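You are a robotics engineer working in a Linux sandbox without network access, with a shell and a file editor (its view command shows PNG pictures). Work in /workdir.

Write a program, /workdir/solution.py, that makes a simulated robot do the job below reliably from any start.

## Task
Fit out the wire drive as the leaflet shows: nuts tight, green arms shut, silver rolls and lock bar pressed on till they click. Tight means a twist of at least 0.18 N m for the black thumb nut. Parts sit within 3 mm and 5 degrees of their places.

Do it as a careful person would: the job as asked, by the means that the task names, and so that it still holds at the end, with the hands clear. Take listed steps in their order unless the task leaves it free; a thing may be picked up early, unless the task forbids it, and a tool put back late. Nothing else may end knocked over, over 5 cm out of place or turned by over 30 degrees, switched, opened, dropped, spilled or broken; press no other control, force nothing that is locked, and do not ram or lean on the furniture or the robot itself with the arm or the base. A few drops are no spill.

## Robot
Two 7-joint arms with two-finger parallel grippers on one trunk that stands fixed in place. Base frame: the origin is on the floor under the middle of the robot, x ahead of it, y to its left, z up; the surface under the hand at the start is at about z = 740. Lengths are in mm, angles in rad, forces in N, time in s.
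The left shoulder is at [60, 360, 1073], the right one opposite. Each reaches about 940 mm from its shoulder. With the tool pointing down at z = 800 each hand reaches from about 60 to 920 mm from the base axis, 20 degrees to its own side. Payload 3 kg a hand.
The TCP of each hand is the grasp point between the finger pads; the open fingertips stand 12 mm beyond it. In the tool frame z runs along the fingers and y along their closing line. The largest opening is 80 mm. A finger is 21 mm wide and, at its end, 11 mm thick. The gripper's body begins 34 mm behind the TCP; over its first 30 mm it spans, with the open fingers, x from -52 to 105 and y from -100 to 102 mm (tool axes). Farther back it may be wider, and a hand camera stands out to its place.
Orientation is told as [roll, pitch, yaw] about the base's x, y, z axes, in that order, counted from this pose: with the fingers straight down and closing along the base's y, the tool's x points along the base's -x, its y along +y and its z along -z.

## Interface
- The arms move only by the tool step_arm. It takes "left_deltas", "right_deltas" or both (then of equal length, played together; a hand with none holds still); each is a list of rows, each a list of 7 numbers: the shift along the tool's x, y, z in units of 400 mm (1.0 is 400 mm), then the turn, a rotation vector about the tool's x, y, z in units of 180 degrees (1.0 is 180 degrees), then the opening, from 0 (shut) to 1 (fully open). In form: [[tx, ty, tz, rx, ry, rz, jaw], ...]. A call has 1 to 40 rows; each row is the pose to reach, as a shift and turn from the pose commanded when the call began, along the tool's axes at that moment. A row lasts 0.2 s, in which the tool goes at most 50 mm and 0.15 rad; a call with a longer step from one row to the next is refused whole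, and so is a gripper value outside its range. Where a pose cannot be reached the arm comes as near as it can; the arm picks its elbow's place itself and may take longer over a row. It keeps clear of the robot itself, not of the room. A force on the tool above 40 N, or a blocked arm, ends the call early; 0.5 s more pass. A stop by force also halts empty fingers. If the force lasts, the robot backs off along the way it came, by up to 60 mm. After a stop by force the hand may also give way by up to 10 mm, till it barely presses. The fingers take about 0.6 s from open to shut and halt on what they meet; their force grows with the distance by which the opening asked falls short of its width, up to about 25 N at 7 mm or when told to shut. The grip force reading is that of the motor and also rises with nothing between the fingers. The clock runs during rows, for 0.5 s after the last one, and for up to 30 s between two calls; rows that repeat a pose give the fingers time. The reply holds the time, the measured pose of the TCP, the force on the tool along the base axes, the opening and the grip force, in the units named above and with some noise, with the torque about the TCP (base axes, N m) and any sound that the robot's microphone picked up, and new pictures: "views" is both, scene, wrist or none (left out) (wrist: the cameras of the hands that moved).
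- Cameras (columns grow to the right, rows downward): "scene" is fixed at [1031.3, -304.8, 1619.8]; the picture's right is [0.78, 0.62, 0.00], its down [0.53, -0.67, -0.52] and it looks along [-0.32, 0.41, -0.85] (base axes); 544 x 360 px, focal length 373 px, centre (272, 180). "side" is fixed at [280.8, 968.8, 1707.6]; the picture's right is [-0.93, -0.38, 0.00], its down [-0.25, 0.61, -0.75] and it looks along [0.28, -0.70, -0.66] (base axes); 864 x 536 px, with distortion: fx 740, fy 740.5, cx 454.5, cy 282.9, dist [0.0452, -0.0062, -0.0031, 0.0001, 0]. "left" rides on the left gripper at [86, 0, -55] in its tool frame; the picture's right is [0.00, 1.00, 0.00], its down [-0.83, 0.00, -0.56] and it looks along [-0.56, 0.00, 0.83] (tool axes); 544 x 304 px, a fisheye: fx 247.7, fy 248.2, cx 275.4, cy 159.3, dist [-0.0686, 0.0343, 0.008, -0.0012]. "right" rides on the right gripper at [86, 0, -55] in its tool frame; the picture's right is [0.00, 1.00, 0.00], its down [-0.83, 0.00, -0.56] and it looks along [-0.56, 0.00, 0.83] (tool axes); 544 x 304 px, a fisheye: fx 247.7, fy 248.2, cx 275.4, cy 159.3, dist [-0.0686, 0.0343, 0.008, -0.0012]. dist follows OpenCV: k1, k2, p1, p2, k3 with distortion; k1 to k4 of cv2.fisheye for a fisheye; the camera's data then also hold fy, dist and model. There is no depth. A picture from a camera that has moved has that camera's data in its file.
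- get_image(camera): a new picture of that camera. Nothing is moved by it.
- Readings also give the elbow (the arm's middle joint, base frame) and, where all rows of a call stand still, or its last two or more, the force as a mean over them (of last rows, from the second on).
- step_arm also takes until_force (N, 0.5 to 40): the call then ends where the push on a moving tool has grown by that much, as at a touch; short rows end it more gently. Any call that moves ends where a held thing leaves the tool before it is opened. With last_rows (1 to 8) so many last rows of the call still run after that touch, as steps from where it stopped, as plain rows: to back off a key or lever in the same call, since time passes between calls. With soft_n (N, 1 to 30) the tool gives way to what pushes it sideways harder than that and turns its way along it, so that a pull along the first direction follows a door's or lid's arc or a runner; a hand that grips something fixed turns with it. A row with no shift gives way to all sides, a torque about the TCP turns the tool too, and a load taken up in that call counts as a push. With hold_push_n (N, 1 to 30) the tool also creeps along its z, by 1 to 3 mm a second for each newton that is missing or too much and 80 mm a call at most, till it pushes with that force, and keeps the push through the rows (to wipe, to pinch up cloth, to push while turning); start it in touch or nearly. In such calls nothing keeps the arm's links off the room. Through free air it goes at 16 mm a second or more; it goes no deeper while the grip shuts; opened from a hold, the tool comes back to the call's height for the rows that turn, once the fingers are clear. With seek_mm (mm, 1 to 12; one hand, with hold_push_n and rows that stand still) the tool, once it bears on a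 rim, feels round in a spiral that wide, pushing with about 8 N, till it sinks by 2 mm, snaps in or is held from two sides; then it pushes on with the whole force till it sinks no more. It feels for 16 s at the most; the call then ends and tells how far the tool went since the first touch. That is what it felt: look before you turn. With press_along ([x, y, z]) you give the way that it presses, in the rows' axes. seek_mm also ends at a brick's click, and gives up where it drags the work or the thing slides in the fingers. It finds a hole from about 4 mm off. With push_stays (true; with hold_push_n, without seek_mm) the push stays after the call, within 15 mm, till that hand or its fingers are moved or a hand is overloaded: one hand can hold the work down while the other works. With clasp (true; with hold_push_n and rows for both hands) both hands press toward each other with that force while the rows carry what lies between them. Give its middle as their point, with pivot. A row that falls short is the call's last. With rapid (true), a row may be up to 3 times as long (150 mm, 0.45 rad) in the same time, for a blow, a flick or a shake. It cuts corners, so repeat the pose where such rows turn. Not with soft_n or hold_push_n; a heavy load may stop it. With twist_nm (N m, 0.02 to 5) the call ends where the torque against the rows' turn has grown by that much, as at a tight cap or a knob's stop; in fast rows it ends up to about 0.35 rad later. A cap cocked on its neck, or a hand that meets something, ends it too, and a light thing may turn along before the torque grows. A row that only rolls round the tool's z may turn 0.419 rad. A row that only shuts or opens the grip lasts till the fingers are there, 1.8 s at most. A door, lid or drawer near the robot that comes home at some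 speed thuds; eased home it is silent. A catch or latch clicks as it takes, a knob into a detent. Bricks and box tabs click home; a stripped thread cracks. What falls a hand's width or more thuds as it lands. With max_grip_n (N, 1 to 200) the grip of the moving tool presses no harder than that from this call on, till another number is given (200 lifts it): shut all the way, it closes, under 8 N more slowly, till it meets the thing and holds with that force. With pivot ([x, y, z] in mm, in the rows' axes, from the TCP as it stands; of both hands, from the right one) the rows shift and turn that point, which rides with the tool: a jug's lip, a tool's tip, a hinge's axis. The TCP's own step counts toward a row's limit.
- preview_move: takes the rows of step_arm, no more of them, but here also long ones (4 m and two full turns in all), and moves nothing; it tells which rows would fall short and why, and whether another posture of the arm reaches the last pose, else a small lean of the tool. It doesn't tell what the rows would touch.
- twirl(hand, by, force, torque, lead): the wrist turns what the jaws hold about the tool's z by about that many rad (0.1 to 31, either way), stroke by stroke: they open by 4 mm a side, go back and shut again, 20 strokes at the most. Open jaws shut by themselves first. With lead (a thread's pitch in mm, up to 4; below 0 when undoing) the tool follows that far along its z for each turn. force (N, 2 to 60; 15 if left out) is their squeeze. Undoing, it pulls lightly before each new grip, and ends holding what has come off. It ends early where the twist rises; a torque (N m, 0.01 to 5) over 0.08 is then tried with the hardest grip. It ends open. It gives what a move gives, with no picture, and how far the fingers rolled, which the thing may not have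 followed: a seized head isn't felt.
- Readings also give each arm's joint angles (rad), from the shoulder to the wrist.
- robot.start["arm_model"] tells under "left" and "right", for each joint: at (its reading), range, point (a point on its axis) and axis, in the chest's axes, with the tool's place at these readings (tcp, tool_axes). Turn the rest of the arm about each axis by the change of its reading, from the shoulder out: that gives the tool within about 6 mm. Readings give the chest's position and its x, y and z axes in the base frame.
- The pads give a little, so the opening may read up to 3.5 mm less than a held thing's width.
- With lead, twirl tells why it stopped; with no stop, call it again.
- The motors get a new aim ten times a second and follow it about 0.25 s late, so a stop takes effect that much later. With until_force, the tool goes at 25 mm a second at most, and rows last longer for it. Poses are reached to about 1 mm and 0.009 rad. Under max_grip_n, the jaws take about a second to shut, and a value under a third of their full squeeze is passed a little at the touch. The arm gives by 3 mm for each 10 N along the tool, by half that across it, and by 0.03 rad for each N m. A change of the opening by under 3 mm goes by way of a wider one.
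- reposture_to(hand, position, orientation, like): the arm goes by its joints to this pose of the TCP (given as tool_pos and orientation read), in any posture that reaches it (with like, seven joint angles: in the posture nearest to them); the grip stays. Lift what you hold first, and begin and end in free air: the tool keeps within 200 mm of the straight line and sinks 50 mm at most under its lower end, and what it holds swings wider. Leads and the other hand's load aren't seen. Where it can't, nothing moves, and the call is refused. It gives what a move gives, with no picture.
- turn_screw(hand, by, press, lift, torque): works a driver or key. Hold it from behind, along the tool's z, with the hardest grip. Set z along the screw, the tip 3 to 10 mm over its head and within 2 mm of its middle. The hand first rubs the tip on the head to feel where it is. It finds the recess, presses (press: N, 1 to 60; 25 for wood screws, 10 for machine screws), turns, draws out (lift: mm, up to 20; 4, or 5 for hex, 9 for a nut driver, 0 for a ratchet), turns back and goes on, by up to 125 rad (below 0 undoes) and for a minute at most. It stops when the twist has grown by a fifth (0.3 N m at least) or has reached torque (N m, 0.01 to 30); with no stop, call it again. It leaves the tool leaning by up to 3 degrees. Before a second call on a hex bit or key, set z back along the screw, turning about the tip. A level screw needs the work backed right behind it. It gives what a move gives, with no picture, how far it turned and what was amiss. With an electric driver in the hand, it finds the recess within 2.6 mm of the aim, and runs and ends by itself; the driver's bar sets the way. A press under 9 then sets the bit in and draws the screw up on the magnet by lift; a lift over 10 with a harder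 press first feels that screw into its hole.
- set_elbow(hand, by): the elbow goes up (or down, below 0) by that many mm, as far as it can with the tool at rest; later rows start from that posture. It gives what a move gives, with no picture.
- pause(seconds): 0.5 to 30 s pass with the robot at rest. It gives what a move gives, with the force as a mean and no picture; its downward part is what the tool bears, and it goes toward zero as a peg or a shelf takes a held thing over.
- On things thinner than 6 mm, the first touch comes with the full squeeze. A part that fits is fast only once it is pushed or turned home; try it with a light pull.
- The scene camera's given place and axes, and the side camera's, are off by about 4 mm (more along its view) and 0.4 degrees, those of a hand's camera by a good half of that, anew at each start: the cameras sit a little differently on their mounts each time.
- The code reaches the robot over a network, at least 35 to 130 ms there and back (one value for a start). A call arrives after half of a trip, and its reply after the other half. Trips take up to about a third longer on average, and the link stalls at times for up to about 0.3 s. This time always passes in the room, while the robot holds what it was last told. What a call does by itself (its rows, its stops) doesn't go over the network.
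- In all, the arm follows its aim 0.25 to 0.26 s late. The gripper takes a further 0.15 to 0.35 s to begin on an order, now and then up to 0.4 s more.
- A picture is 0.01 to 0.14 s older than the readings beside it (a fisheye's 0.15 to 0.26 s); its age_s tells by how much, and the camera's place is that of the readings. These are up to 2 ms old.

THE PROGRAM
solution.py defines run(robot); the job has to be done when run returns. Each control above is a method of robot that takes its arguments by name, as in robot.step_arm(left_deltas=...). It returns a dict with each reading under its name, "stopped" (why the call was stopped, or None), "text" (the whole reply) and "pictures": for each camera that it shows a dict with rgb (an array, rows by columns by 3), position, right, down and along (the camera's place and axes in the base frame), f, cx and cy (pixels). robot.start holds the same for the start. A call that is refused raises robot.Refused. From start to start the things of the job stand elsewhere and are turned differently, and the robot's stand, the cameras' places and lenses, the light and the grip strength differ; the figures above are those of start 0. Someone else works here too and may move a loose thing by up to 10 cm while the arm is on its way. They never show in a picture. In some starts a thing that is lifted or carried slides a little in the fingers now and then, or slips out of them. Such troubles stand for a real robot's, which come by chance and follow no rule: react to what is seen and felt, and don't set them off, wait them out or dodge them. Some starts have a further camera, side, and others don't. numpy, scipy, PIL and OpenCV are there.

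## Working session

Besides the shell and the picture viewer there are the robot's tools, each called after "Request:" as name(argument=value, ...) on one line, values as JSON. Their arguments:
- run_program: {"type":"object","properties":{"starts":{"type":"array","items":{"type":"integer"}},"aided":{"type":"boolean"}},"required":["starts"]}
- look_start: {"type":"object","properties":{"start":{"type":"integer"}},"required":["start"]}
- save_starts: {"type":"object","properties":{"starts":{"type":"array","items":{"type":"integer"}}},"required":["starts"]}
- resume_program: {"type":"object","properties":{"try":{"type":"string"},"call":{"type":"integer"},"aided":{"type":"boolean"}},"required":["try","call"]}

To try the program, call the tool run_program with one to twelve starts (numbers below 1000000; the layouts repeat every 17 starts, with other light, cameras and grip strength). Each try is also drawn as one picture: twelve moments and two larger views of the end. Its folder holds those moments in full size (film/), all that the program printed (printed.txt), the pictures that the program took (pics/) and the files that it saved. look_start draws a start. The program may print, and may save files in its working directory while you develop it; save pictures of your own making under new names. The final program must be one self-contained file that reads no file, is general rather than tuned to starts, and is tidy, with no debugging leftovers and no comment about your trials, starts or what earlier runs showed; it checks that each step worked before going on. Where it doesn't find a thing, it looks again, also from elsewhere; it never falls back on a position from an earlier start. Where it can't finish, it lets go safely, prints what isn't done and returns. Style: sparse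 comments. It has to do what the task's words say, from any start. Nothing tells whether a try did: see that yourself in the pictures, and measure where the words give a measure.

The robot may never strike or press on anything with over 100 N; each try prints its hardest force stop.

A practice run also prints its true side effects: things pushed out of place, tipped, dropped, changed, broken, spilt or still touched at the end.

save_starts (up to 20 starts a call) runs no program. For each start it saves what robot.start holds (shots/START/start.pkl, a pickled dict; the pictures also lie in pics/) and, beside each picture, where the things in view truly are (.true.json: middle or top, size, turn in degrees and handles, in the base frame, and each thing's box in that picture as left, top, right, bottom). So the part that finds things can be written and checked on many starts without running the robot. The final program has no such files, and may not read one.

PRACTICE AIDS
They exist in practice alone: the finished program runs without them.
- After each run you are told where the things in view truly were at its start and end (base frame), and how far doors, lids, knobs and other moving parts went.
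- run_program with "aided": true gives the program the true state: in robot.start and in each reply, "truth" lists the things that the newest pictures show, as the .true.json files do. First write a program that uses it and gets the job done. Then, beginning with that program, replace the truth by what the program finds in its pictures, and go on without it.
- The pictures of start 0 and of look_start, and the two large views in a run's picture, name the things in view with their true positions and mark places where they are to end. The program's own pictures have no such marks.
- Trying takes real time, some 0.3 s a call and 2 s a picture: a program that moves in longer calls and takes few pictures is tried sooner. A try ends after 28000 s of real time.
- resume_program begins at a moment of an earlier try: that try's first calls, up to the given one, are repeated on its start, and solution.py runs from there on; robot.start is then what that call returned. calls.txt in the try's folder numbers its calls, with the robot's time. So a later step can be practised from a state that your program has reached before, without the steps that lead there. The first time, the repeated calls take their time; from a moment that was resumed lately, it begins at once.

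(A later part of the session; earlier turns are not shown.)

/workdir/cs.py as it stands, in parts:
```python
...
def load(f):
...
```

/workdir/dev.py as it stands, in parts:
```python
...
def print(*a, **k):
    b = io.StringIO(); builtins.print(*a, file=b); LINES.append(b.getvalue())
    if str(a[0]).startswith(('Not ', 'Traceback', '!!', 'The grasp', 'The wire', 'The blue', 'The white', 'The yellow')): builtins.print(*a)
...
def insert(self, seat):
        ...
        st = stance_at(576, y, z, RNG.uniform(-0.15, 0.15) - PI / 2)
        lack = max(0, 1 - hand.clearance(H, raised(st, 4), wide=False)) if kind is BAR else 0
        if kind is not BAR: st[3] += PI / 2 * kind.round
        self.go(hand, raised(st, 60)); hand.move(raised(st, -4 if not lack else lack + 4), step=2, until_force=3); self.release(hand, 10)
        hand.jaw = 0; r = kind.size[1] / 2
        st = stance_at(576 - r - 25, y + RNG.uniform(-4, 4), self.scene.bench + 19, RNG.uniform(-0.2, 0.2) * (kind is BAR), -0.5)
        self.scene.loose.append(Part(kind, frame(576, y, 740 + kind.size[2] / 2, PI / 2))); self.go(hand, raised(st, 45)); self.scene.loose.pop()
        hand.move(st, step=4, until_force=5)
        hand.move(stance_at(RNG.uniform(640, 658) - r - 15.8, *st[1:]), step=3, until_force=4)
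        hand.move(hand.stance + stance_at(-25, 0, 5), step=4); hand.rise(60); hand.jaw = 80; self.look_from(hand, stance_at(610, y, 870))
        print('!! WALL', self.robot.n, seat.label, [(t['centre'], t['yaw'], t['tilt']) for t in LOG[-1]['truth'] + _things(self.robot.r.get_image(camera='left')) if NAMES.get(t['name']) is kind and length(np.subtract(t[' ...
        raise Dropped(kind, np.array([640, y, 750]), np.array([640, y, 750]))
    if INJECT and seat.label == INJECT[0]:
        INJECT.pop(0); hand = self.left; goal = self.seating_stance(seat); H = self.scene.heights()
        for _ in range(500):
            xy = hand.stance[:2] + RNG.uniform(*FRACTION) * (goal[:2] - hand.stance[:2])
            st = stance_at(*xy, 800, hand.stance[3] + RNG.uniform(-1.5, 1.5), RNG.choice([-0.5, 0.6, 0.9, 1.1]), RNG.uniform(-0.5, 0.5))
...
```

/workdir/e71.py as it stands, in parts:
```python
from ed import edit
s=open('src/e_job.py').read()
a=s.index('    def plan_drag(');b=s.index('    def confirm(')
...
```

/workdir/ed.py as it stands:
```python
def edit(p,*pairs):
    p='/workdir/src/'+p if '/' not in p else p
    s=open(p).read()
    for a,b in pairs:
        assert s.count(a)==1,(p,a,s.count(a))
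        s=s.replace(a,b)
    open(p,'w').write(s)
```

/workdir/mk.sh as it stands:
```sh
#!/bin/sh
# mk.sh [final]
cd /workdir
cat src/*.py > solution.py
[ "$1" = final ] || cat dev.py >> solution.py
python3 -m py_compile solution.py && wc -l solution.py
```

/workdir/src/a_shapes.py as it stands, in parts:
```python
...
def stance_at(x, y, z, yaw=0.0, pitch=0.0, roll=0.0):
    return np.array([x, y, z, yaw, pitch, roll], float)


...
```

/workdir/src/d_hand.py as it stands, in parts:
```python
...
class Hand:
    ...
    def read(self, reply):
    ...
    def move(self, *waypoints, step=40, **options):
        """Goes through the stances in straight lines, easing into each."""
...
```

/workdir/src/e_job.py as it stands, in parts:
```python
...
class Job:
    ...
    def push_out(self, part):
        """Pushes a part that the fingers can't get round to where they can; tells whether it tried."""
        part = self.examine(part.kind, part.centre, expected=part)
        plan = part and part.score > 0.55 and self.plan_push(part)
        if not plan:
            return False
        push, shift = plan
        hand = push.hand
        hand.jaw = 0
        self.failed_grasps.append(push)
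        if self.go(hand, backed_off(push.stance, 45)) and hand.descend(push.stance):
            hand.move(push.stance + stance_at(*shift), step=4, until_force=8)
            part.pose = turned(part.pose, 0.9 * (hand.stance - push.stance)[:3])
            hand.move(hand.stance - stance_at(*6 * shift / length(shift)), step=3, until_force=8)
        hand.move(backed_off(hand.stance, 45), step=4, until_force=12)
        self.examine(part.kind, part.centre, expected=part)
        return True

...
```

Request:
run_program(starts=[446,447,448,449,450,451], aided=true)

```text
start 446: the program ran to its end; ended at 1522 s after 331 calls; force stops 0; side effects: none; picture: runs/058_start446/film.png
truly, at the start (base frame, mm): gold drive roll middle [616.0, 126.0, 746.0], turned -84.0 degrees; gold drive roll middle [649.0, 345.0, 746.0], turned -68.0 degrees; blue wire guide middle [738.0, 427.0, 757.0], turned -66.0 degrees; yellow wire guide middle [785.0, 269.0, 757.0], turned -66.0 degrees; white wire guide middle [845.0, 225.0, 757.0], turned -101.0 degrees; black thumb nut middle [671.0, 236.0, 752.0], turned -74.0 degrees; silver pressure roll middle [615.0, -148.0, 746.0], turned -81.0 degrees; black thumb nut middle [729.0, 332.0, 752.0], turned -117.0 degrees; silver pressure roll middle [698.0, -265.0, 746.0], turned -103.0 degrees; red lock bar middle [797.0, -130.0, 748.0], turned -123.0 degrees; right pressure arm middle [789.0, -12.0, 787.0], turned to 45.0 degrees (shut 0.0, open 45.0); left pressure arm middle [789.0, 112.0, 787.0], turned to 45.0 degrees (shut 0.0, open 45.0)
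truly, at the end (base frame, mm): gold drive roll middle [694.0, 14.0, 792.0], turned -165.0 degrees; gold drive roll middle [694.0, 86.0, 792.0], turned -109.0 degrees; blue wire guide middle [715.0, 128.0, 797.0], turned -90.0 degrees; yellow wire guide middle [715.0, 50.0, 797.0], turned -90.0 degrees; white wire guide middle [715.0, -28.0, 797.0], turned -91.0 degrees; black thumb nut middle [694.0, 14.0, 810.0], turned -140.0 degrees; silver pressure roll middle [736.0, 86.0, 792.0], turned -9.0 degrees; black thumb nut middle [694.0, 86.0, 810.0], turned -179.0 degrees; silver pressure roll middle [736.0, 14.0, 792.0], turned -53.0 degrees; red lock bar middle [779.0, 50.0, 812.0], turned -90.0 degrees
truly, parts that move: right pressure arm turns from 0 (shut) to 45 (open) degrees: 45 at the start, -0 to 45 on the way, 0.1 at the end; left pressure arm turns from 0 (shut) to 45 (open) degrees: 45 at the start, -0 to 45 on the way, 0.4 at the end
!! WALL 137 left silver roll []
!! WALL 213 lock bar [([619.0, -21.0, 748.0], -91.0, 0)]
!! SET 239 r lock 602 -75 t0
!! SET 257 r lock 606 -83 t0
!! WALL 281 lock bar [([593.0, 77.0, 748.0], -98.0, 0)]
!! SET 307 l lock 595 149 t0
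The wire drive is fitted out
cpu 324 wall 1571 pics 136

start 447: the program ran to its end; ended at 1740 s after 425 calls; force stops 0; side effects: none; picture: runs/058_start447/film.png
truly, at the start (base frame, mm): gold drive roll middle [685.0, 271.0, 746.0], turned -79.0 degrees; gold drive roll middle [643.0, 338.0, 746.0], turned -64.0 degrees; blue wire guide middle [800.0, 310.0, 757.0], turned -121.0 degrees; yellow wire guide middle [837.0, 324.0, 757.0], turned -86.0 degrees; white wire guide middle [848.0, 261.0, 757.0], turned -114.0 degrees; black thumb nut middle [782.0, 223.0, 752.0], turned -80.0 degrees; silver pressure roll middle [722.0, -154.0, 746.0], turned -73.0 degrees; black thumb nut middle [864.0, 200.0, 752.0], turned -92.0 degrees; silver pressure roll middle [622.0, -231.0, 746.0], turned -77.0 degrees; red lock bar middle [834.0, -212.0, 748.0], turned -77.0 degrees; right pressure arm middle [789.0, -12.0, 787.0], turned to 45.0 degrees (shut 0.0, open 45.0)
truly, at the end (base frame, mm): gold drive roll middle [695.0, 86.0, 792.0], turned -119.0 degrees; gold drive roll middle [694.0, 14.0, 792.0], turned -104.0 degrees; blue wire guide middle [715.0, 128.0, 797.0], turned -90.0 degrees; yellow wire guide middle [715.0, 50.0, 797.0], turned -90.0 degrees; white wire guide middle [715.0, -28.0, 797.0], turned -90.0 degrees; black thumb nut middle [694.0, 86.0, 810.0], turned -145.0 degrees; silver pressure roll middle [736.0, 86.0, 792.0], turned -12.0 degrees; black thumb nut middle [694.0, 14.0, 810.0], turned 47.0 degrees; silver pressure roll middle [735.0, 14.0, 792.0], turned 18.0 degrees; red lock bar middle [779.0, 50.0, 812.0], turned -90.0 degrees
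truly, parts that move: right pressure arm turns from 0 (shut) to 45 (open) degrees: 45 at the start, -0 to 45 on the way, -0 at the end; left pressure arm turns from 0 (shut) to 45 (open) degrees: 45 at the start, -0 to 45 on the way, 0.4 at the end
!! WALL 232 right silver roll []
!! WALL 299 lock bar []
!! SET 326 l lock 594 -60 t0
!! WALL 363 lock bar [([594.0, 24.0, 748.0], -86.0, 0)]
!! SET 396 r lock 593 -45 t0
The wire drive is fitted out
cpu 301 wall 1727 pics 145

start 448: the program ran to its end; ended at 1591 s after 377 calls; force stops 0; side effects: none; picture: runs/058_start448/film.png
truly, at the start (base frame, mm): gold drive roll middle [619.0, 236.0, 746.0], turned -54.0 degrees; gold drive roll middle [713.0, 237.0, 746.0], turned -92.0 degrees; blue wire guide middle [861.0, 351.0, 757.0], turned -120.0 degrees; yellow wire guide middle [776.0, 220.0, 757.0], turned -117.0 degrees; white wire guide middle [839.0, 267.0, 757.0], turned -115.0 degrees; black thumb nut middle [777.0, 271.0, 752.0], turned -115.0 degrees; silver pressure roll middle [623.0, -98.0, 746.0], turned -61.0 degrees; black thumb nut middle [656.0, 316.0, 752.0], turned -117.0 degrees; silver pressure roll middle [604.0, -204.0, 746.0], turned -126.0 degrees; red lock bar middle [755.0, -162.0, 748.0], turned -103.0 degrees; right pressure arm middle [789.0, -12.0, 787.0], turned to 45.0 degrees (shut 0.0, open 45.0); left pressure arm middle [789.0, 112.0, 787.0], turned to 45.0 degrees (shut 0.0, open 45.0); leaflet middle [971.0, -62.0, 873.0], turned -82.0 degrees
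truly, at the end (base frame, mm): gold drive roll middle [695.0, 86.0, 792.0], turned -94.0 degrees; gold drive roll middle [694.0, 14.0, 792.0], turned -124.0 degrees; blue wire guide middle [715.0, 128.0, 797.0], turned -90.0 degrees; yellow wire guide middle [715.0, 50.0, 797.0], turned -90.0 degrees; white wire guide middle [715.0, -28.0, 797.0], turned -90.0 degrees; black thumb nut middle [695.0, 86.0, 810.0], turned -176.0 degrees; silver pressure roll middle [736.0, 14.0, 792.0], turned 53.0 degrees; black thumb nut middle [695.0, 14.0, 810.0], turned -178.0 degrees; silver pressure roll middle [736.0, 86.0, 792.0], turned -75.0 degrees; red lock bar middle [779.0, 50.0, 812.0], turned -90.0 degrees
truly, parts that move: right pressure arm turns from 0 (shut) to 45 (open) degrees: 45 at the start, -0 to 45 on the way, 0.1 at the end; left pressure arm turns from 0 (shut) to 45 (open) degrees: 45 at the start, -0 to 45 on the way, 0.3 at the end
!! EVENT 32 fit>fit>insert>insert>go>travel>move [712. 231. 836.] stopped in row 7 (left hand): the held thing left the tool; the comman [('gold drive roll', [695.0, 86.0, 792.0], -94.0, 0), ('gold drive roll', [715.0, 238.0, 746.0], -94.0, 0)]
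!! SLID 138 yellow wire guide off(tool) [-5.7 -0.4  1.2] tilt 1
!! SLID 147 yellow wire guide off(tool) [-5.2 -0.5  4.7] tilt 1
!! SLID 156 yellow wire guide off(tool) [-5.7  0.2  5.4] tilt 1
The yellow guide needs a new grip
!! SET 160 l yellow 609 44 t0
!! WALL 217 right silver roll []
!! WALL 272 lock bar [([600.0, 123.0, 748.0], -93.0, 0)]
!! SET 299 r lock 589 160 t0
!! WALL 324 lock bar [([599.0, 109.0, 748.0], -90.0, 0)]
!! SET 350 r lock 592 159 t0
The wire drive is fitted out
cpu 307 wall 1619 pics 151

start 449: the program ran to its end; ended at 1886 s after 417 calls; force stops 0; side effects: none; picture: runs/058_start449/film.png
truly, at the start (base frame, mm): gold drive roll middle [678.0, 222.0, 746.0], turned -71.0 degrees; gold drive roll middle [589.0, 282.0, 746.0], turned -71.0 degrees; blue wire guide middle [719.0, 400.0, 757.0], turned -76.0 degrees; yellow wire guide middle [822.0, 298.0, 757.0], turned -117.0 degrees; white wire guide middle [747.0, 248.0, 757.0], turned -83.0 degrees; black thumb nut middle [799.0, 230.0, 752.0], turned -90.0 degrees; silver pressure roll middle [597.0, -152.0, 746.0], turned -60.0 degrees; black thumb nut middle [792.0, 364.0, 752.0], turned -122.0 degrees; silver pressure roll middle [687.0, -237.0, 746.0], turned -85.0 degrees; red lock bar middle [907.0, -193.0, 748.0], turned -118.0 degrees; left pressure arm middle [789.0, 112.0, 787.0], turned to 45.0 degrees (shut 0.0, open 45.0); right pressure arm middle [789.0, -12.0, 787.0], turned to 45.0 degrees (shut 0.0, open 45.0)
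truly, at the end (base frame, mm): gold drive roll middle [695.0, 86.0, 792.0], turned -101.0 degrees; gold drive roll middle [695.0, 14.0, 792.0], turned -111.0 degrees; blue wire guide middle [715.0, 128.0, 797.0], turned -90.0 degrees; yellow wire guide middle [715.0, 50.0, 797.0], turned -90.0 degrees; white wire guide middle [715.0, -28.0, 797.0], turned -90.0 degrees; black thumb nut middle [694.0, 86.0, 810.0], turned -152.0 degrees; silver pressure roll middle [736.0, 86.0, 792.0], turned 31.0 degrees; black thumb nut middle [694.0, 14.0, 810.0], turned 106.0 degrees; silver pressure roll middle [736.0, 14.0, 792.0], turned -35.0 degrees; red lock bar middle [779.0, 50.0, 812.0], turned -90.0 degrees
truly, parts that move: left pressure arm turns from 0 (shut) to 45 (open) degrees: 45 at the start, -0 to 45 on the way, 0.3 at the end; right pressure arm turns from 0 (shut) to 45 (open) degrees: 45 at the start, -0 to 45 on the way, 0.4 at the end
The grasp of a thumb nut failed
!! EVENT 103 fit>fit>insert>insert>go>travel>move [744. 225. 858.] stopped in row 7 (left hand): the held thing left the tool; the comman [('white wire guide', [748.0, 249.0, 757.0], -83.0, 0)]
The white guide slipped out of the fingers
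!! WALL 169 left silver roll []
!! WALL 259 lock bar [([606.0, 109.0, 748.0], -86.0, 0)]
!! SET 285 r lock 618 197 t0
!! WALL 309 lock bar [([625.0, -21.0, 748.0], -83.0, 0)]
The grasp of a lock bar failed
!! PUSH 373 True lock bar [625. -21. 747.] [array([613.,  18., 747.])]
!! SET 390 l lock 600 231 t0
The wire drive is fitted out
cpu 749 wall 2298 pics 185

start 450: the program ran to its end; ended at 1738 s after 403 calls; force stops 0; side effects: none; picture: runs/058_start450/film.png
truly, at the start (base frame, mm): gold drive roll middle [659.0, 261.0, 746.0], turned -65.0 degrees; gold drive roll middle [680.0, 333.0, 746.0], turned -96.0 degrees; blue wire guide middle [853.0, 382.0, 757.0], turned -101.0 degrees; yellow wire guide middle [790.0, 369.0, 757.0], turned -123.0 degrees; white wire guide middle [830.0, 233.0, 757.0], turned -93.0 degrees; black thumb nut middle [764.0, 222.0, 752.0], turned -102.0 degrees; silver pressure roll middle [589.0, -116.0, 746.0], turned -100.0 degrees; black thumb nut middle [744.0, 294.0, 752.0], turned -78.0 degrees; silver pressure roll middle [671.0, -192.0, 746.0], turned -129.0 degrees; red lock bar middle [814.0, -181.0, 748.0], turned -90.0 degrees; right pressure arm middle [789.0, -12.0, 787.0], turned to 45.0 degrees (shut 0.0, open 45.0); left pressure arm middle [789.0, 112.0, 787.0], turned to 45.0 degrees (shut 0.0, open 45.0)
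truly, at the end (base frame, mm): gold drive roll middle [695.0, 86.0, 792.0], turned -104.0 degrees; gold drive roll middle [695.0, 14.0, 792.0], turned -136.0 degrees; blue wire guide middle [715.0, 128.0, 797.0], turned -90.0 degrees; yellow wire guide middle [715.0, 50.0, 797.0], turned -90.0 degrees; white wire guide middle [715.0, -28.0, 797.0], turned -90.0 degrees; black thumb nut middle [694.0, 14.0, 810.0], turned -165.0 degrees; silver pressure roll middle [735.0, 86.0, 792.0], turned -80.0 degrees; black thumb nut middle [694.0, 86.0, 810.0], turned -140.0 degrees; silver pressure roll middle [735.0, 14.0, 792.0], turned -33.0 degrees; red lock bar middle [779.0, 50.0, 812.0], turned -90.0 degrees
truly, parts that move: right pressure arm turns from 0 (shut) to 45 (open) degrees: 45 at the start, -0 to 45 on the way, -0 at the end; left pressure arm turns from 0 (shut) to 45 (open) degrees: 45 at the start, -0 to 45 on the way, -0 at the end
!! WALL 226 right silver roll []
!! WALL 281 lock bar []
!! SET 307 l lock 592 158 t0
!! WALL 328 lock bar []
!! SET 355 r lock 589 158 t0
!! SET 378 l lock 595 179 t0
The wire drive is fitted out
cpu 325 wall 1727 pics 142

start 451: the program ran to its end; ended at 1500 s after 333 calls; force stops 0; side effects: none; picture: runs/058_start451/film.png
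truly, at the start (base frame, mm): gold drive roll middle [617.0, 179.0, 746.0], turned -91.0 degrees; gold drive roll middle [703.0, 376.0, 746.0], turned -78.0 degrees; blue wire guide middle [794.0, 360.0, 757.0], turned -90.0 degrees; yellow wire guide middle [784.0, 241.0, 757.0], turned -100.0 degrees; white wire guide middle [861.0, 286.0, 757.0], turned -85.0 degrees; black thumb nut middle [817.0, 185.0, 752.0], turned -72.0 degrees; silver pressure roll middle [688.0, -129.0, 746.0], turned -80.0 degrees; black thumb nut middle [674.0, 295.0, 752.0], turned -115.0 degrees; silver pressure roll middle [633.0, -246.0, 746.0], turned -111.0 degrees; red lock bar middle [883.0, -206.0, 748.0], turned -56.0 degrees; right pressure arm middle [789.0, -12.0, 787.0], turned to 45.0 degrees (shut 0.0, open 45.0); left pressure arm middle [789.0, 112.0, 787.0], turned to 45.0 degrees (shut 0.0, open 45.0)
truly, at the end (base frame, mm): gold drive roll middle [695.0, 86.0, 792.0], turned -130.0 degrees; gold drive roll middle [695.0, 14.0, 792.0], turned -118.0 degrees; blue wire guide middle [715.0, 128.0, 797.0], turned -90.0 degrees; yellow wire guide middle [715.0, 50.0, 797.0], turned -90.0 degrees; white wire guide middle [715.0, -28.0, 797.0], turned -90.0 degrees; black thumb nut middle [694.0, 14.0, 810.0], turned -104.0 degrees; silver pressure roll middle [735.0, 86.0, 792.0], turned -140.0 degrees; black thumb nut middle [695.0, 86.0, 810.0], turned -177.0 degrees; silver pressure roll middle [735.0, 14.0, 792.0], turned -32.0 degrees; red lock bar middle [779.0, 50.0, 812.0], turned -90.0 degrees
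truly, parts that move: right pressure arm turns from 0 (shut) to 45 (open) degrees: 45 at the start, -0 to 45 on the way, -0 at the end; left pressure arm turns from 0 (shut) to 45 (open) degrees: 45 at the start, -0 to 45 on the way, -0 at the end
!! WALL 171 right silver roll []
!! WALL 224 lock bar [([610.0, -2.0, 748.0], -90.0, 0)]
!! SET 251 l lock 586 -154 t0
!! WALL 276 lock bar [([602.0, 86.0, 748.0], -90.0, 0)]
!! SET 302 r lock 595 148 t0
The wire drive is fitted out
cpu 348 wall 1631 pics 132
```

```bash
cd /workdir; grep -B5 "!! WALL" runs/058_start451/log.txt | grep -E "until_force|WALL" | cut -c1-250; sed -n '/!! WALL 309/,/!! SET 390/p' runs/058_start449/log.txt | grep -v "look_from\|SAW" | cut -c1-230; cat r5.txt
```

```text
#167 788 l fit>fit>insert>move {'until_force': 5} p[531.5, 6.3, 758.6] o[0.004, -0.499, 0.0] j0.0 F[0.7, -0.2, -0.3] E1251  
#168 790 l fit>fit>insert>move {'until_force': 4} p[543.2, 5.9, 758.7] o[0.004, -0.499, 0.0] j0.0 F[0.1, 0.0, 0.6] E1247 stopped in row 6 (left hand): the force on the tool changed by as much as was asked; the commanded pose now li 
!! WALL 171 right silver roll []
#220 978 l fit>fit>insert>move {'until_force': 5} p[540.0, -5.0, 758.7] o[0.0, -0.497, -0.004] j0.0 F[-1.0, -1.6, -0.5] E1240  
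#221 982 l fit>fit>insert>move {'until_force': 4} p[581.4, -4.2, 759.6] o[0.0, -0.497, -0.004] j0.0 F[-0.2, 0.2, 0.1] E1229 stopped in row 16 (left hand): the force on the tool changed by as much as was asked; the commanded pose now l 
!! WALL 224 lock bar [([610.0, -2.0, 748.0], -90.0, 0)]
#272 1240 l fit>fit>insert>move {'until_force': 5} p[540.8, 85.7, 758.2] o[-0.003, -0.501, -0.003] j0.0 F[-0.4, -0.2, -0.1] E1261  
#273 1244 l fit>fit>insert>move {'until_force': 4} p[573.4, 85.2, 758.8] o[-0.003, -0.501, -0.003] j0.0 F[-0.7, 0.3, -0.6] E1252 stopped in row 13 (left hand): the force on the tool changed by as much as was asked; the commanded pose now l 
!! WALL 276 lock bar [([602.0, 86.0, 748.0], -90.0, 0)]
!! WALL 309 lock bar [([625.0, -21.0, 748.0], -83.0, 0)]
The lock bar slipped out of the fingers
#310 1324 l fit>fit>find_fallen>rise>move  p[610.2, -25.0, 898.8] o[0.0, 0.003, 0.001] j80.1 F[0.0, -0.3, -0.1] E1274  
#311 1324 r fit>fit>find_fallen>rise>move  p[432.1, -520.2, 999.1] o[0.004, -0.004, 0.004] j32.1 F[0.2, -0.4, 0.4] E1399  
   EX 318 lock 625 -21 747 t180 s0.97 e1 t0
   DRIVE [760.1, 50.15, 779.36] 0.0029 {1: 0.2, -1: 0.2} share 0.87 mount [84.72, -0.06, -57.4]
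   EX 326 lock 624 -21 747 t0 s0.96 e1 t0
#327 1463 l fit>fit>fetch>pick>go>travel>move  p[611.4, -55.9, 811.5] o[-0.002, 0.004, -1.616] j71.9 F[-0.8, -0.1, -0.2] E1236  
#328 1466 l fit>fit>fetch>pick>go>travel>move  p[608.2, -59.6, 778.8] o[-0.005, 0.0, -1.967] j71.9 F[-0.2, -0.2, 0.1] E1215  
#329 1468 l fit>fit>fetch>pick>descend>move {'until_force': 6} p[609.0, -60.5, 758.3] o[-0.005, 0.0, -1.967] j71.9 F[-0.4, 0.3, 1.0] E1205  
#330 1470 l fit>fit>fetch>pick>set_jaw>stay {'views': 'wrist'} p[608.8, -60.0, 758.4] o[0.0, -0.002, -1.967] j0.0 F[0.7, -0.6, 0.2] E1206  
The grasp of a lock bar failed
#331 1472 l fit>fit>fetch>pick>set_jaw>stay  p[608.8, -60.0, 758.4] o[0.0, -0.002, -1.967] j71.9 F[0.5, -0.9, 0.3] E1206  
#332 1475 l fit>fit>fetch>pick>rise>move {'until_force': 12} p[608.7, -60.5, 803.3] o[0.0, -0.002, -1.967] j71.9 F[-0.6, -0.4, -0.1] E1235  
   DRIVE [760.1, 50.15, 779.36] 0.0029 {1: 0.4, -1: 0.4} share 0.87 mount [84.72, -0.06, -57.4]
   EX 362 lock 623 -11 747 t0 s0.95 e1 t0
#363 1639 l fit>fit>fetch>push_out>go>travel>move  p[632.2, -70.1, 799.9] o[0.005, -0.297, 0.266] j0.0 F[-0.6, -0.1, 0.3] E1210  
#364 1643 l fit>fit>fetch>push_out>descend>move {'until_force': 6} p[645.0, -67.0, 757.0] o[0.0, -0.302, 0.26] j0.0 F[-0.5, 0.2, -0.4] E1176  
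#365 1646 l fit>fit>fetch>push_out>move {'until_force': 8} p[634.8, -28.9, 757.2] o[0.0, -0.3, 0.26] j0.0 F[-0.5, 0.4, -0.2] E1199  
#366 1647 l fit>fit>fetch>push_out>move {'until_force': 8} p[636.7, -34.0, 757.3] o[0.001, -0.302, 0.26] j0.0 F[0.6, -0.1, -0.5] E1195  
#367 1650 l fit>fit>fetch>push_out>move {'until_force': 12} p[623.3, -38.0, 800.0] o[0.001, -0.302, 0.26] j0.0 F[0.2, 0.1, -0.6] E1228  
   EX 373 lock 613 17 747 t0 s0.97 e1 t0
!! PUSH 373 True lock bar [625. -21. 747.] [array([613.,  18., 747.])]
   DRIVE [760.1, 50.15, 779.36] 0.0029 {1: 0.4, -1: 0.6} share 0.87 mount [84.72, -0.06, -57.4]
   EX 381 lock 612 17 748 t1 s0.87 e1 t0
#382 1778 l fit>fit>fetch>pick>go>travel>move  p[589.4, 51.6, 782.6] o[-0.002, -0.401, -0.948] j72.1 F[0.5, -0.1, 0.7] E1272  
#383 1780 l fit>fit>fetch>pick>descend>move {'until_force': 6} p[588.5, 51.5, 762.6] o[-0.002, -0.401, -0.948] j72.1 F[-0.7, -0.7, 0.1] E1260  
#384 1782 l fit>fit>fetch>pick>set_jaw>stay {'views': 'wrist'} p[588.7, 51.7, 763.1] o[-0.002, -0.401, -0.948] j21.0 F[1.1, -0.4, -0.2] E1262  
#385 1783 l fit>fit>fetch>pick>rise>move {'until_force': 12} p[588.4, 51.8, 778.0] o[-0.002, -0.401, -0.948] j21.0 F[0.0, -0.9, 0.2] E1272  
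#386 1790 l fit>fit>fetch>set_down>set_down>go>travel>move  p[579.5, 195.5, 780.0] o[0.0, -0.402, 1.049] j20.9 F[0.2, -0.1, 0.1] E1215  
#387 1791 l fit>fit>fetch>set_down>set_down>go>travel>move  p[580.5, 194.9, 776.8] o[0.0, -0.4, 1.049] j20.9 F[0.2, 0.2, -0.7] E1217  
#388 1794 l fit>fit>fetch>set_down>set_down>move {'until_force': 3} p[580.0, 195.1, 763.4] o[0.0, -0.4, 1.049] j20.9 F[0.1, 1.2, 1.1] E1209 stopped in row 9 (left hand): the force on the tool changed by as much as was asked; the c
#389 1795 l fit>fit>fetch>set_down>set_down>release>set_jaw>stay  p[580.0, 195.1, 763.4] o[0.0, -0.4, 1.049] j30.7 F[0.0, -0.1, 0.0] E1209  
#390 1798 l fit>fit>fetch>set_down>set_down>release>rise>move {'views': 'wrist'} p[579.4, 194.6, 803.0] o[0.0, -0.4, 1.049] j30.7 F[-0.2, -0.1, 0.2] E1234  
!! SET 390 l lock 600 231 t0
```

```bash
cd /workdir; python - <<'EOF'
from ed import edit
s=open('dev.py').read()
s=s.replace("*st[1:]), step=3, until_force=4)","*st[1:]), step=3, until_force=15)")
open('dev.py','w').write(s)
edit('e_job.py',("hand.move(push.stance + stance_at(*shift), step=4, until_force=8)","hand.move(push.stance + stance_at(*shift), step=4, until_force=12)"),
("step=3, until_force=8)\n        hand.move(backed","step=3, until_force=12)\n        hand.move(backed"))
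EOF
./mk.sh; ps aux | grep cs.py | head -3 | cut -c1-100; for i in $(seq 50); do [ -s r5.txt ] && break; sleep 10; done; cat r5.txt | cut -c1-150
```

```text
2036 solution.py
```

Request:
run_program(starts=[452,453,454,455], aided=true)

```text
start 452: the program ran to its end; ended at 2296 s after 489 calls; force stops 1, the hardest at 40 N; side effects: none; picture: runs/059_start452/film.png
truly, at the start (base frame, mm): gold drive roll middle [703.0, 258.0, 746.0], turned -112.0 degrees; gold drive roll middle [670.0, 341.0, 746.0], turned -106.0 degrees; blue wire guide middle [813.0, 400.0, 757.0], turned -121.0 degrees; yellow wire guide middle [734.0, 332.0, 757.0], turned -98.0 degrees; white wire guide middle [849.0, 279.0, 757.0], turned -96.0 degrees; black thumb nut middle [803.0, 263.0, 752.0], turned -92.0 degrees; silver pressure roll middle [622.0, -128.0, 746.0], turned -60.0 degrees; black thumb nut middle [803.0, 347.0, 752.0], turned -69.0 degrees; silver pressure roll middle [661.0, -279.0, 746.0], turned -111.0 degrees; red lock bar middle [898.0, -193.0, 748.0], turned -80.0 degrees; right pressure arm middle [789.0, -12.0, 787.0], turned to 45.0 degrees (shut 0.0, open 45.0)
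truly, at the end (base frame, mm): gold drive roll middle [695.0, 86.0, 792.0], turned -152.0 degrees; gold drive roll middle [695.0, 14.0, 792.0], turned -146.0 degrees; blue wire guide middle [715.0, 128.0, 797.0], turned -90.0 degrees; yellow wire guide middle [715.0, 50.0, 797.0], turned -90.0 degrees; white wire guide middle [715.0, -28.0, 797.0], turned -90.0 degrees; black thumb nut middle [695.0, 14.0, 810.0], turned -174.0 degrees; silver pressure roll middle [736.0, 86.0, 792.0], turned 10.0 degrees; black thumb nut middle [695.0, 86.0, 810.0], turned -130.0 degrees; silver pressure roll middle [735.0, 14.0, 792.0], turned -66.0 degrees; red lock bar middle [779.0, 50.0, 812.0], turned -90.0 degrees
truly, parts that move: right pressure arm turns from 0 (shut) to 45 (open) degrees: 45 at the start, -0 to 45 on the way, -0 at the end; left pressure arm turns from 0 (shut) to 45 (open) degrees: 45 at the start, -0 to 45 on the way, 0.6 at the end
!! WALL 172 right silver roll [([615.0, -22.0, 746.0], -57.0, 0)]
!! EVENT 194 fit>fit>insert>insert>go>travel>move [665.  -4. 848.] stopped in row 7 (left hand): the held thing left the tool; the comman [('silver pressure roll', [736.0, 86.0, 792.0], 10.0, 0), ('silver pressure roll', [619.0, -25.0, 746.0], -57.0, 0)]
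The grasp of a lock bar failed
!! SET 262 r lock 631 -146 t0
!! WALL 290 lock bar [([645.0, -21.0, 748.0], -105.0, 0)]
The grasp of a lock bar failed
The grasp of a lock bar failed
!! PUSH 379 True lock bar [651. -24. 748.] [array([ 657., -134.,  747.])]
!! WALL 404 lock bar [([649.0, 69.0, 748.0], -91.0, 0)]
!! PUSH 456 True lock bar [649.  69. 748.] [array([650., 220., 748.])]
The wire drive is fitted out
cpu 944 wall 2434 pics 220

start 453: the program ran to its end; ended at 1834 s after 384 calls; force stops 0; side effects: none; picture: runs/059_start453/film.png
truly, at the start (base frame, mm): gold drive roll middle [594.0, 221.0, 746.0], turned -53.0 degrees; gold drive roll middle [646.0, 376.0, 746.0], turned -57.0 degrees; blue wire guide middle [724.0, 355.0, 757.0], turned -56.0 degrees; yellow wire guide middle [775.0, 234.0, 757.0], turned -57.0 degrees; white wire guide middle [768.0, 301.0, 757.0], turned -88.0 degrees; black thumb nut middle [674.0, 265.0, 752.0], turned -56.0 degrees; silver pressure roll middle [652.0, -146.0, 746.0], turned -100.0 degrees; black thumb nut middle [837.0, 198.0, 752.0], turned -63.0 degrees; silver pressure roll middle [651.0, -229.0, 746.0], turned -120.0 degrees; red lock bar middle [790.0, -231.0, 748.0], turned -93.0 degrees; right pressure arm middle [789.0, -12.0, 787.0], turned to 45.0 degrees (shut 0.0, open 45.0); left pressure arm middle [789.0, 112.0, 787.0], turned to 45.0 degrees (shut 0.0, open 45.0)
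truly, at the end (base frame, mm): gold drive roll middle [695.0, 14.0, 792.0], turned -93.0 degrees; gold drive roll middle [694.0, 86.0, 792.0], turned -98.0 degrees; blue wire guide middle [715.0, 128.0, 797.0], turned -90.0 degrees; yellow wire guide middle [715.0, 50.0, 797.0], turned -90.0 degrees; white wire guide middle [715.0, -28.0, 797.0], turned -90.0 degrees; black thumb nut middle [695.0, 86.0, 810.0], turned -118.0 degrees; silver pressure roll middle [736.0, 86.0, 792.0], turned -14.0 degrees; black thumb nut middle [694.0, 14.0, 810.0], turned -83.0 degrees; silver pressure roll middle [735.0, 14.0, 792.0], turned -69.0 degrees; red lock bar middle [779.0, 50.0, 812.0], turned -90.0 degrees
truly, parts that move: right pressure arm turns from 0 (shut) to 45 (open) degrees: 45 at the start, -0 to 45 on the way, -0 at the end; left pressure arm turns from 0 (shut) to 45 (open) degrees: 45 at the start, -0 to 45 on the way, 0.2 at the end
!! WALL 138 left silver roll []
!! WALL 216 lock bar [([652.0, 28.0, 748.0], -89.0, 0)]
!! EX 269 lock 740 -40 764 t3 s0.45 ?
!! PUSH 269 True lock bar [652.  28. 748.] [array([740., -41., 764.])]
!! WALL 302 lock bar [([655.0, -18.0, 748.0], -83.0, 0)]
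!! PUSH 355 True lock bar [656. -19. 748.] [array([ 651., -128.,  748.]), array([740., -41., 764.])]
The wire drive is fitted out
cpu 1353 wall 2699 pics 173

start 454: the program ran to its end; ended at 1983 s after 433 calls; force stops 1, the hardest at 40 N; side effects: none; picture: runs/059_start454/film.png
truly, at the start (base frame, mm): gold drive roll middle [638.0, 239.0, 746.0], turned -122.0 degrees; gold drive roll middle [612.0, 307.0, 746.0], turned -83.0 degrees; blue wire guide middle [820.0, 389.0, 757.0], turned -98.0 degrees; yellow wire guide middle [767.0, 315.0, 757.0], turned -80.0 degrees; white wire guide middle [801.0, 267.0, 757.0], turned -117.0 degrees; black thumb nut middle [739.0, 271.0, 752.0], turned -85.0 degrees; silver pressure roll middle [615.0, -164.0, 746.0], turned -75.0 degrees; black thumb nut middle [714.0, 356.0, 752.0], turned -78.0 degrees; silver pressure roll middle [716.0, -233.0, 746.0], turned -115.0 degrees; red lock bar middle [832.0, -196.0, 748.0], turned -88.0 degrees; right pressure arm middle [789.0, -12.0, 787.0], turned to 45.0 degrees (shut 0.0, open 45.0); left pressure arm middle [789.0, 112.0, 787.0], turned to 45.0 degrees (shut 0.0, open 45.0)
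truly, at the end (base frame, mm): gold drive roll middle [695.0, 86.0, 792.0], turned -162.0 degrees; gold drive roll middle [695.0, 14.0, 792.0], turned -123.0 degrees; blue wire guide middle [715.0, 128.0, 797.0], turned -90.0 degrees; yellow wire guide middle [715.0, 50.0, 797.0], turned -90.0 degrees; white wire guide middle [715.0, -28.0, 797.0], turned -90.0 degrees; black thumb nut middle [695.0, 14.0, 810.0], turned -131.0 degrees; silver pressure roll middle [736.0, 86.0, 792.0], turned -24.0 degrees; black thumb nut middle [695.0, 86.0, 810.0], turned -144.0 degrees; silver pressure roll middle [736.0, 14.0, 792.0], turned -63.0 degrees; red lock bar middle [779.0, 50.0, 812.0], turned -90.0 degrees
truly, parts that move: right pressure arm turns from 0 (shut) to 45 (open) degrees: 45 at the start, -0 to 45 on the way, 0.4 at the end; left pressure arm turns from 0 (shut) to 45 (open) degrees: 45 at the start, -0 to 45 on the way, 0.2 at the end
!! WALL 206 right silver roll [([620.0, 0.0, 746.0], -73.0, 0)]
!! SET 232 r silver 591 0 t0
!! WALL 277 lock bar [([649.0, 71.0, 748.0], -103.0, 0)]
!! PUSH 329 True lock bar [649.  71. 748.] [array([644., 221., 748.])]
!! WALL 353 lock bar [([643.0, 39.0, 748.0], -97.0, 0)]
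!! PUSH 406 True lock bar [644.  39. 748.] [array([ 649., -112.,  748.])]
The wire drive is fitted out
cpu 555 wall 1958 pics 177

start 455: the program ran to its end; ended at 1980 s after 458 calls; force stops 0; side effects: none; picture: runs/059_start455/film.png
truly, at the start (base frame, mm): gold drive roll middle [634.0, 219.0, 746.0], turned -76.0 degrees; gold drive roll middle [583.0, 350.0, 746.0], turned -95.0 degrees; blue wire guide middle [775.0, 308.0, 757.0], turned -124.0 degrees; yellow wire guide middle [939.0, 241.0, 757.0], turned -98.0 degrees; white wire guide middle [806.0, 202.0, 757.0], turned -76.0 degrees; black thumb nut middle [753.0, 255.0, 752.0], turned -75.0 degrees; silver pressure roll middle [639.0, -141.0, 746.0], turned -104.0 degrees; black thumb nut middle [812.0, 377.0, 752.0], turned -80.0 degrees; silver pressure roll middle [601.0, -245.0, 746.0], turned -115.0 degrees; red lock bar middle [782.0, -169.0, 748.0], turned -123.0 degrees; left pressure arm middle [789.0, 112.0, 787.0], turned to 45.0 degrees (shut 0.0, open 45.0)
truly, at the end (base frame, mm): gold drive roll middle [695.0, 86.0, 792.0], turned -115.0 degrees; gold drive roll middle [694.0, 14.0, 792.0], turned -135.0 degrees; blue wire guide middle [715.0, 128.0, 797.0], turned -90.0 degrees; yellow wire guide middle [715.0, 50.0, 797.0], turned -90.0 degrees; white wire guide middle [715.0, -28.0, 797.0], turned -90.0 degrees; black thumb nut middle [694.0, 86.0, 810.0], turned -126.0 degrees; silver pressure roll middle [736.0, 86.0, 792.0], turned -44.0 degrees; black thumb nut middle [694.0, 14.0, 810.0], turned -142.0 degrees; silver pressure roll middle [735.0, 14.0, 792.0], turned -48.0 degrees; red lock bar middle [779.0, 50.0, 812.0],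 turned -90.0 degrees
truly, parts that move: left pressure arm turns from 0 (shut) to 45 (open) degrees: 45 at the start, -0 to 45 on the way, 0.5 at the end; right pressure arm turns from 0 (shut) to 45 (open) degrees: 45 at the start, -0 to 45 on the way, -0 at the end
!! EVENT 174 t>fetch>set_down>set_down>go>travel>move [ 611. -166.  766.] stopped in row 5 (right hand): the held thing left the tool; the comma [('silver pressure roll', [736.0, 86.0, 792.0], -44.0, 0), ('silver pressure roll', [603.0, -211.0, 746.0], -115.0, 0)]
!! WALL 212 right silver roll []
The grasp of a silver roll failed
!! SET 248 l silver 592 106 t0
!! WALL 293 lock bar [([649.0, 80.0, 748.0], -81.0, 0)]
!! PUSH 351 True lock bar [649.  80. 748.] [array([656., 230., 748.])]
!! WALL 377 lock bar [([646.0, -22.0, 748.0], -90.0, 0)]
!! PUSH 430 True lock bar [646. -22. 748.] [array([ 648., -133.,  748.])]
The wire drive is fitted out
cpu 602 wall 1971 pics 198
```

```bash
cd /workdir; cat r5.txt | cut -c1-150
```

```text
('bench', 'blue guide') 20 / 20 scores [0.72 0.74 0.79 0.87 0.91]
('bench', 'gold roll') 19 / 19 scores [0.88 0.89 0.93 0.94 0.96]
('bench', 'lock bar') 45 / 45 scores [0.74 0.82 0.89 0.96 0.98]
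('bench', 'silver roll') 37 / 37 scores [0.51 0.54 0.87 0.92 0.94]
('bench', 'thumb nut') 30 / 30 scores [0.76 0.79 0.85 0.87 0.88]
('bench', 'white guide') 12 / 12 scores [0.68 0.7  0.83 0.89 0.89]
('bench', 'yellow guide') 22 / 22 scores [0.74 0.75 0.79 0.89 0.91]
('drive', 'blue guide') 2 / 2 scores [0.59 0.6  0.63 0.66 0.66]
('drive', 'gold roll') 1 / 1 scores [0.73 0.73 0.73 0.73 0.73]
('drive', 'lock bar') 35 / 35 scores [0.8  0.83 0.88 0.9  0.93]
('drive', 'silver roll') 16 / 16 scores [0.57 0.6  0.75 0.8  0.82]
('drive', 'thumb nut') 3 / 3 scores [0.68 0.69 0.74 0.86 0.89]
('drive', 'white guide') 19 / 19 scores [0.57 0.61 0.77 0.87 0.89]
('drive', 'yellow guide') 9 / 9 scores [0.6  0.64 0.76 0.86 0.86]
('none', 'gold roll') 7 / 8 scores [-1.44 -0.84 -0.07  0.18  0.51]
('none', 'lock bar') 7 / 9 scores [-0.69 -0.68 -0.67  0.89  0.9 ]
('none', 'silver roll') 63 / 73 scores [-2.52 -0.47  0.03  0.61  0.91]
('none', 'thumb nut') 8 / 11 scores [-2.9  -1.53 -0.05  0.53  0.9 ]
('none', 'white guide') 12 / 16 scores [-2.19 -1.25  0.15  0.61  0.86]
('none', 'yellow guide') 4 / 4 scores [-0.15 -0.15 -0.08  0.13  0.19]
good 371 / 391 time 24.89943861107692
  56 033_start228:44 thumb nut none s0.53 t90 [728. 138. 754.]
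  63 033_start228:274 lock bar none s0.90 t0 [649. 390. 748.]
  145 038_start247:22 gold roll none s0.51 t0 [522. 164. 747.]
  163 038_start248:183 thumb nut none s0.36 t92 [729. 139. 763.]
  212 045_start404:244 silver roll none s0.81 t90 [761.  48. 799.]
  213 045_start404:252 silver roll none s0.70 t90 [762.  47. 799.]
  223 045_start404:385 silver roll none s0.73 t90 [763.  52. 799.]
  240 045_start406:178 silver roll none s0.55 t64 [719.  22. 812.]
  242 045_start406:194 silver roll none s0.41 t76 [722.  19. 806.]
  253 045_start407:213 silver roll none s0.62 t1 [691.   9. 827.]
  254 045_start407:224 silver roll none s0.71 t1 [691.  10. 827.]
  274 045_start408:209 silver roll none s0.88 t0 [600.  -0. 747.]
  280 045_start409:215 silver roll none s0.77 t27 [727.  74. 813.]
  314 046_start411:397 silver roll none s0.91 t0 [657. 309. 746.]
  326 046_start413:231 lock bar none s0.88 t0 [746.  31. 805.]
  335 046_start414:77 thumb nut none s0.90 t180 [665. 135. 791.]
  373 050_start521:233 white guide none s0.86 t0 [732.  69. 796.]
  377 050_start521:261 white guide none s0.77 t0 [732.  69. 796.]
  387 050_start521:395 white guide none s0.44 t23 [732.  73. 800.]
  390 050_start521:423 white guide none s0.37 t121 [731.  69. 797.]
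```

```bash
cd /workdir; for s in 452 454; do grep -n -i -B2 -A2 "above 40\|over 40\|40 N" runs/059_start$s/log.txt | cut -c1-330; echo; done; sed -n '/!! WALL 216/,/!! WALL 302/p' runs/059_start453/log.txt | grep -v "look_from\|SAW" | cut -c1-200 | head -20
```

```text
405-#309 1378 r fit>fit>fetch>pick>go>travel>move  p[638.9, -44.7, 777.9] o[-0.001, 0.002, 0.473] j75.9 F[0.4, 0.2, 0.8] E1245  
406-#310 1380 r fit>fit>fetch>pick>descend>move {'until_force': 6} p[638.7, -44.4, 760.1] o[-0.001, 0.002, 0.473] j75.9 F[-0.1, -0.4, -0.2] E1235  
407:#311 1381 r fit>fit>fetch>pick>set_jaw>stay {'views': 'wrist'} p[639.1, -53.6, 759.5] o[0.003, 0.007, 0.477] j38.6 F[0.0, -3.5, -0.7] E1234 stopped in row 1 (right hand): the force on the tool passed its limit at 40 N (the readings are from after the 
408-The grasp of a lock bar failed
409-#312 1382 r fit>fit>fetch>pick>set_jaw>stay  p[640.4, -47.3, 759.8] o[-0.003, 0.002, 0.471] j76.2 F[0.3, -0.5, -0.3] E1232  

272-#201 940 l fit>fit>insert>go>travel>move  p[531.3, 5.0, 804.7] o[-0.007, -0.497, 0.002] j0.0 F[1.0, 0.4, 0.7] E1286  
273-#202 943 l fit>fit>insert>move {'until_force': 5} p[531.5, 4.3, 759.5] o[-0.005, -0.498, 0.0] j0.0 F[-0.9, -0.5, -0.3] E1251  
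274:#203 948 l fit>fit>insert>move {'until_force': 15} p[593.4, 4.6, 762.0] o[-0.005, -0.499, 0.0] j10.8 F[-0.4, -0.2, 0.2] E1238 stopped in row 23 (left hand): the force on the tool passed its limit at 40 N (the readings are from after the 
275-#204 950 l fit>fit>insert>move  p[568.9, 4.3, 767.4] o[-0.007, -0.499, 0.0] j0.1 F[-0.4, 0.0, -0.5] E1248  
276-#205 954 l fit>fit>insert>rise>move  p[568.7, 4.2, 827.5] o[-0.007, -0.499, 0.0] j0.1 F[-0.1, 0.4, 0.0] E1290  

!! WALL 216 lock bar [([652.0, 28.0, 748.0], -89.0, 0)]
The lock bar slipped out of the fingers
#217 956 l fit>fit>find_fallen>rise>move  p[610.2, 25.1, 900.2] o[-0.002, -0.002, 0.002] j79.9 F[0.0, 0.6, 0.3] E1312  
#218 957 r fit>fit>find_fallen>rise>move  p[431.3, -520.8, 999.6] o[0.003, 0.0, 0.005] j31.4 F[-0.4, 0.5, -0.9] E1398  
   EX 225 lock 652 27 747 t180 s0.84 e0 t0
   DRIVE [760.29, 50.18, 779.96] 0.0036 {1: 0.2, -1: -0.2} share 0.83 mount [84.77, 0.1, -56.66]
   EX 256 lock 652 27 747 t0 s0.85 e0 t0
#257 1171 l fit>fit>fetch>push_out>go>travel>move  p[623.8, 85.4, 798.0] o[0.0, -0.496, 0.0] j0.2 F[-0.6, 0.6, -1.6] E1272  
#258 1175 l fit>fit>fetch>push_out>descend>move {'until_force': 6} p[645.6, 86.4, 758.5] o[0.0, -0.496, -0.002] j0.2 F[-0.2, -1.0, -0.7] E1235  
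#259 1181 l fit>fit>fetch>push_out>move {'until_force': 12} p[645.1, -7.0, 758.5] o[0.004, -0.503, -0.002] j0.2 F[0.1, 0.7, -0.9] E1214  
#260 1185 l fit>fit>fetch>push_out>move {'until_force': 12} p[644.3, -74.0, 759.0] o[0.004, -0.503, -0.002] j0.2 F[0.1, -0.1, 0.6] E1191  
#261 1186 l fit>fit>fetch>push_out>move {'until_force': 12} p[644.1, -68.5, 758.7] o[0.002, -0.503, -0.002] j0.2 F[0.2, 0.1, -0.1] E1194  
#262 1189 l fit>fit>fetch>push_out>move {'until_force': 12} p[621.6, -67.1, 797.5] o[0.002, -0.504, -0.002] j0.2 F[-0.4, 0.6, 0.3] E1232  
!! EX 269 lock 740 -40 764 t3 s0.45 ?
!! PUSH 269 True lock bar [652.  28. 748.] [array([740., -41., 764.])]
   DRIVE [760.29, 50.18, 779.96] 0.0036 {1: 0.0, -1: 0.2} share 0.61 mount [84.77, 0.1, -56.66]
#275 1296 r fit>fit>fetch>pick>go>travel>move  p[597.6, 95.0, 779.4] o[-0.15, 0.003, 2.074] j50.1 F[-0.5, -0.7, 0.2] E1227  
#276 1299 r fit>fit>fetch>pick>descend>move {'until_force': 6} p[598.4, 95.4, 760.5] o[-0.152, 0.003, 2.074] j50.1 F[-0.3, 0.3, 1.5] E1211  
#277 1300 r fit>fit>fetch>pick>set_jaw>stay {'views': 'wrist'} p[598.4, 95.5, 760.5] o[-0.152, 0.003, 2.074] j21.6 F[0.1, -0.3, 0.6] E1215  
#278 1305 r fit>fit>fetch>set_down>set_down>go>travel>move  p[565.6, 45.2, 773.8] o[-0.003, -0.03, -3.011] j21.6 F[-0.6, -1.0, -0.8] E1239  
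```

```bash
cd /workdir; python - <<'EOF'
import pickle
a={r['i']:r for r in pickle.load(open('r3.pkl','rb'))}
a.update({r['i']:r for r in pickle.load(open('r4.pkl','rb'))})
for r in pickle.load(open('r5.pkl','rb')):
    o=a.get(r['i'])
    if o and abs(o['score']-r['score'])>0.08 and max(o['score'],r['score'])>0.3: print(r['i'],r['kind'],r['place'],round(o['score'],2),round(r['score'],2),r['pose'][:3,3].round())
EOF
```

```text
56 thumb nut none -3.37 0.53 [728. 138. 754.]
163 thumb nut none -2.61 0.36 [729. 139. 763.]
200 yellow guide none 0.34 0.19 [866. 229. 867.]
217 silver roll none -0.63 0.34 [664. 134. 761.]
302 silver roll none -0.58 0.33 [665. 136. 763.]
378 white guide none -0.64 0.34 [665. -44. 763.]
```

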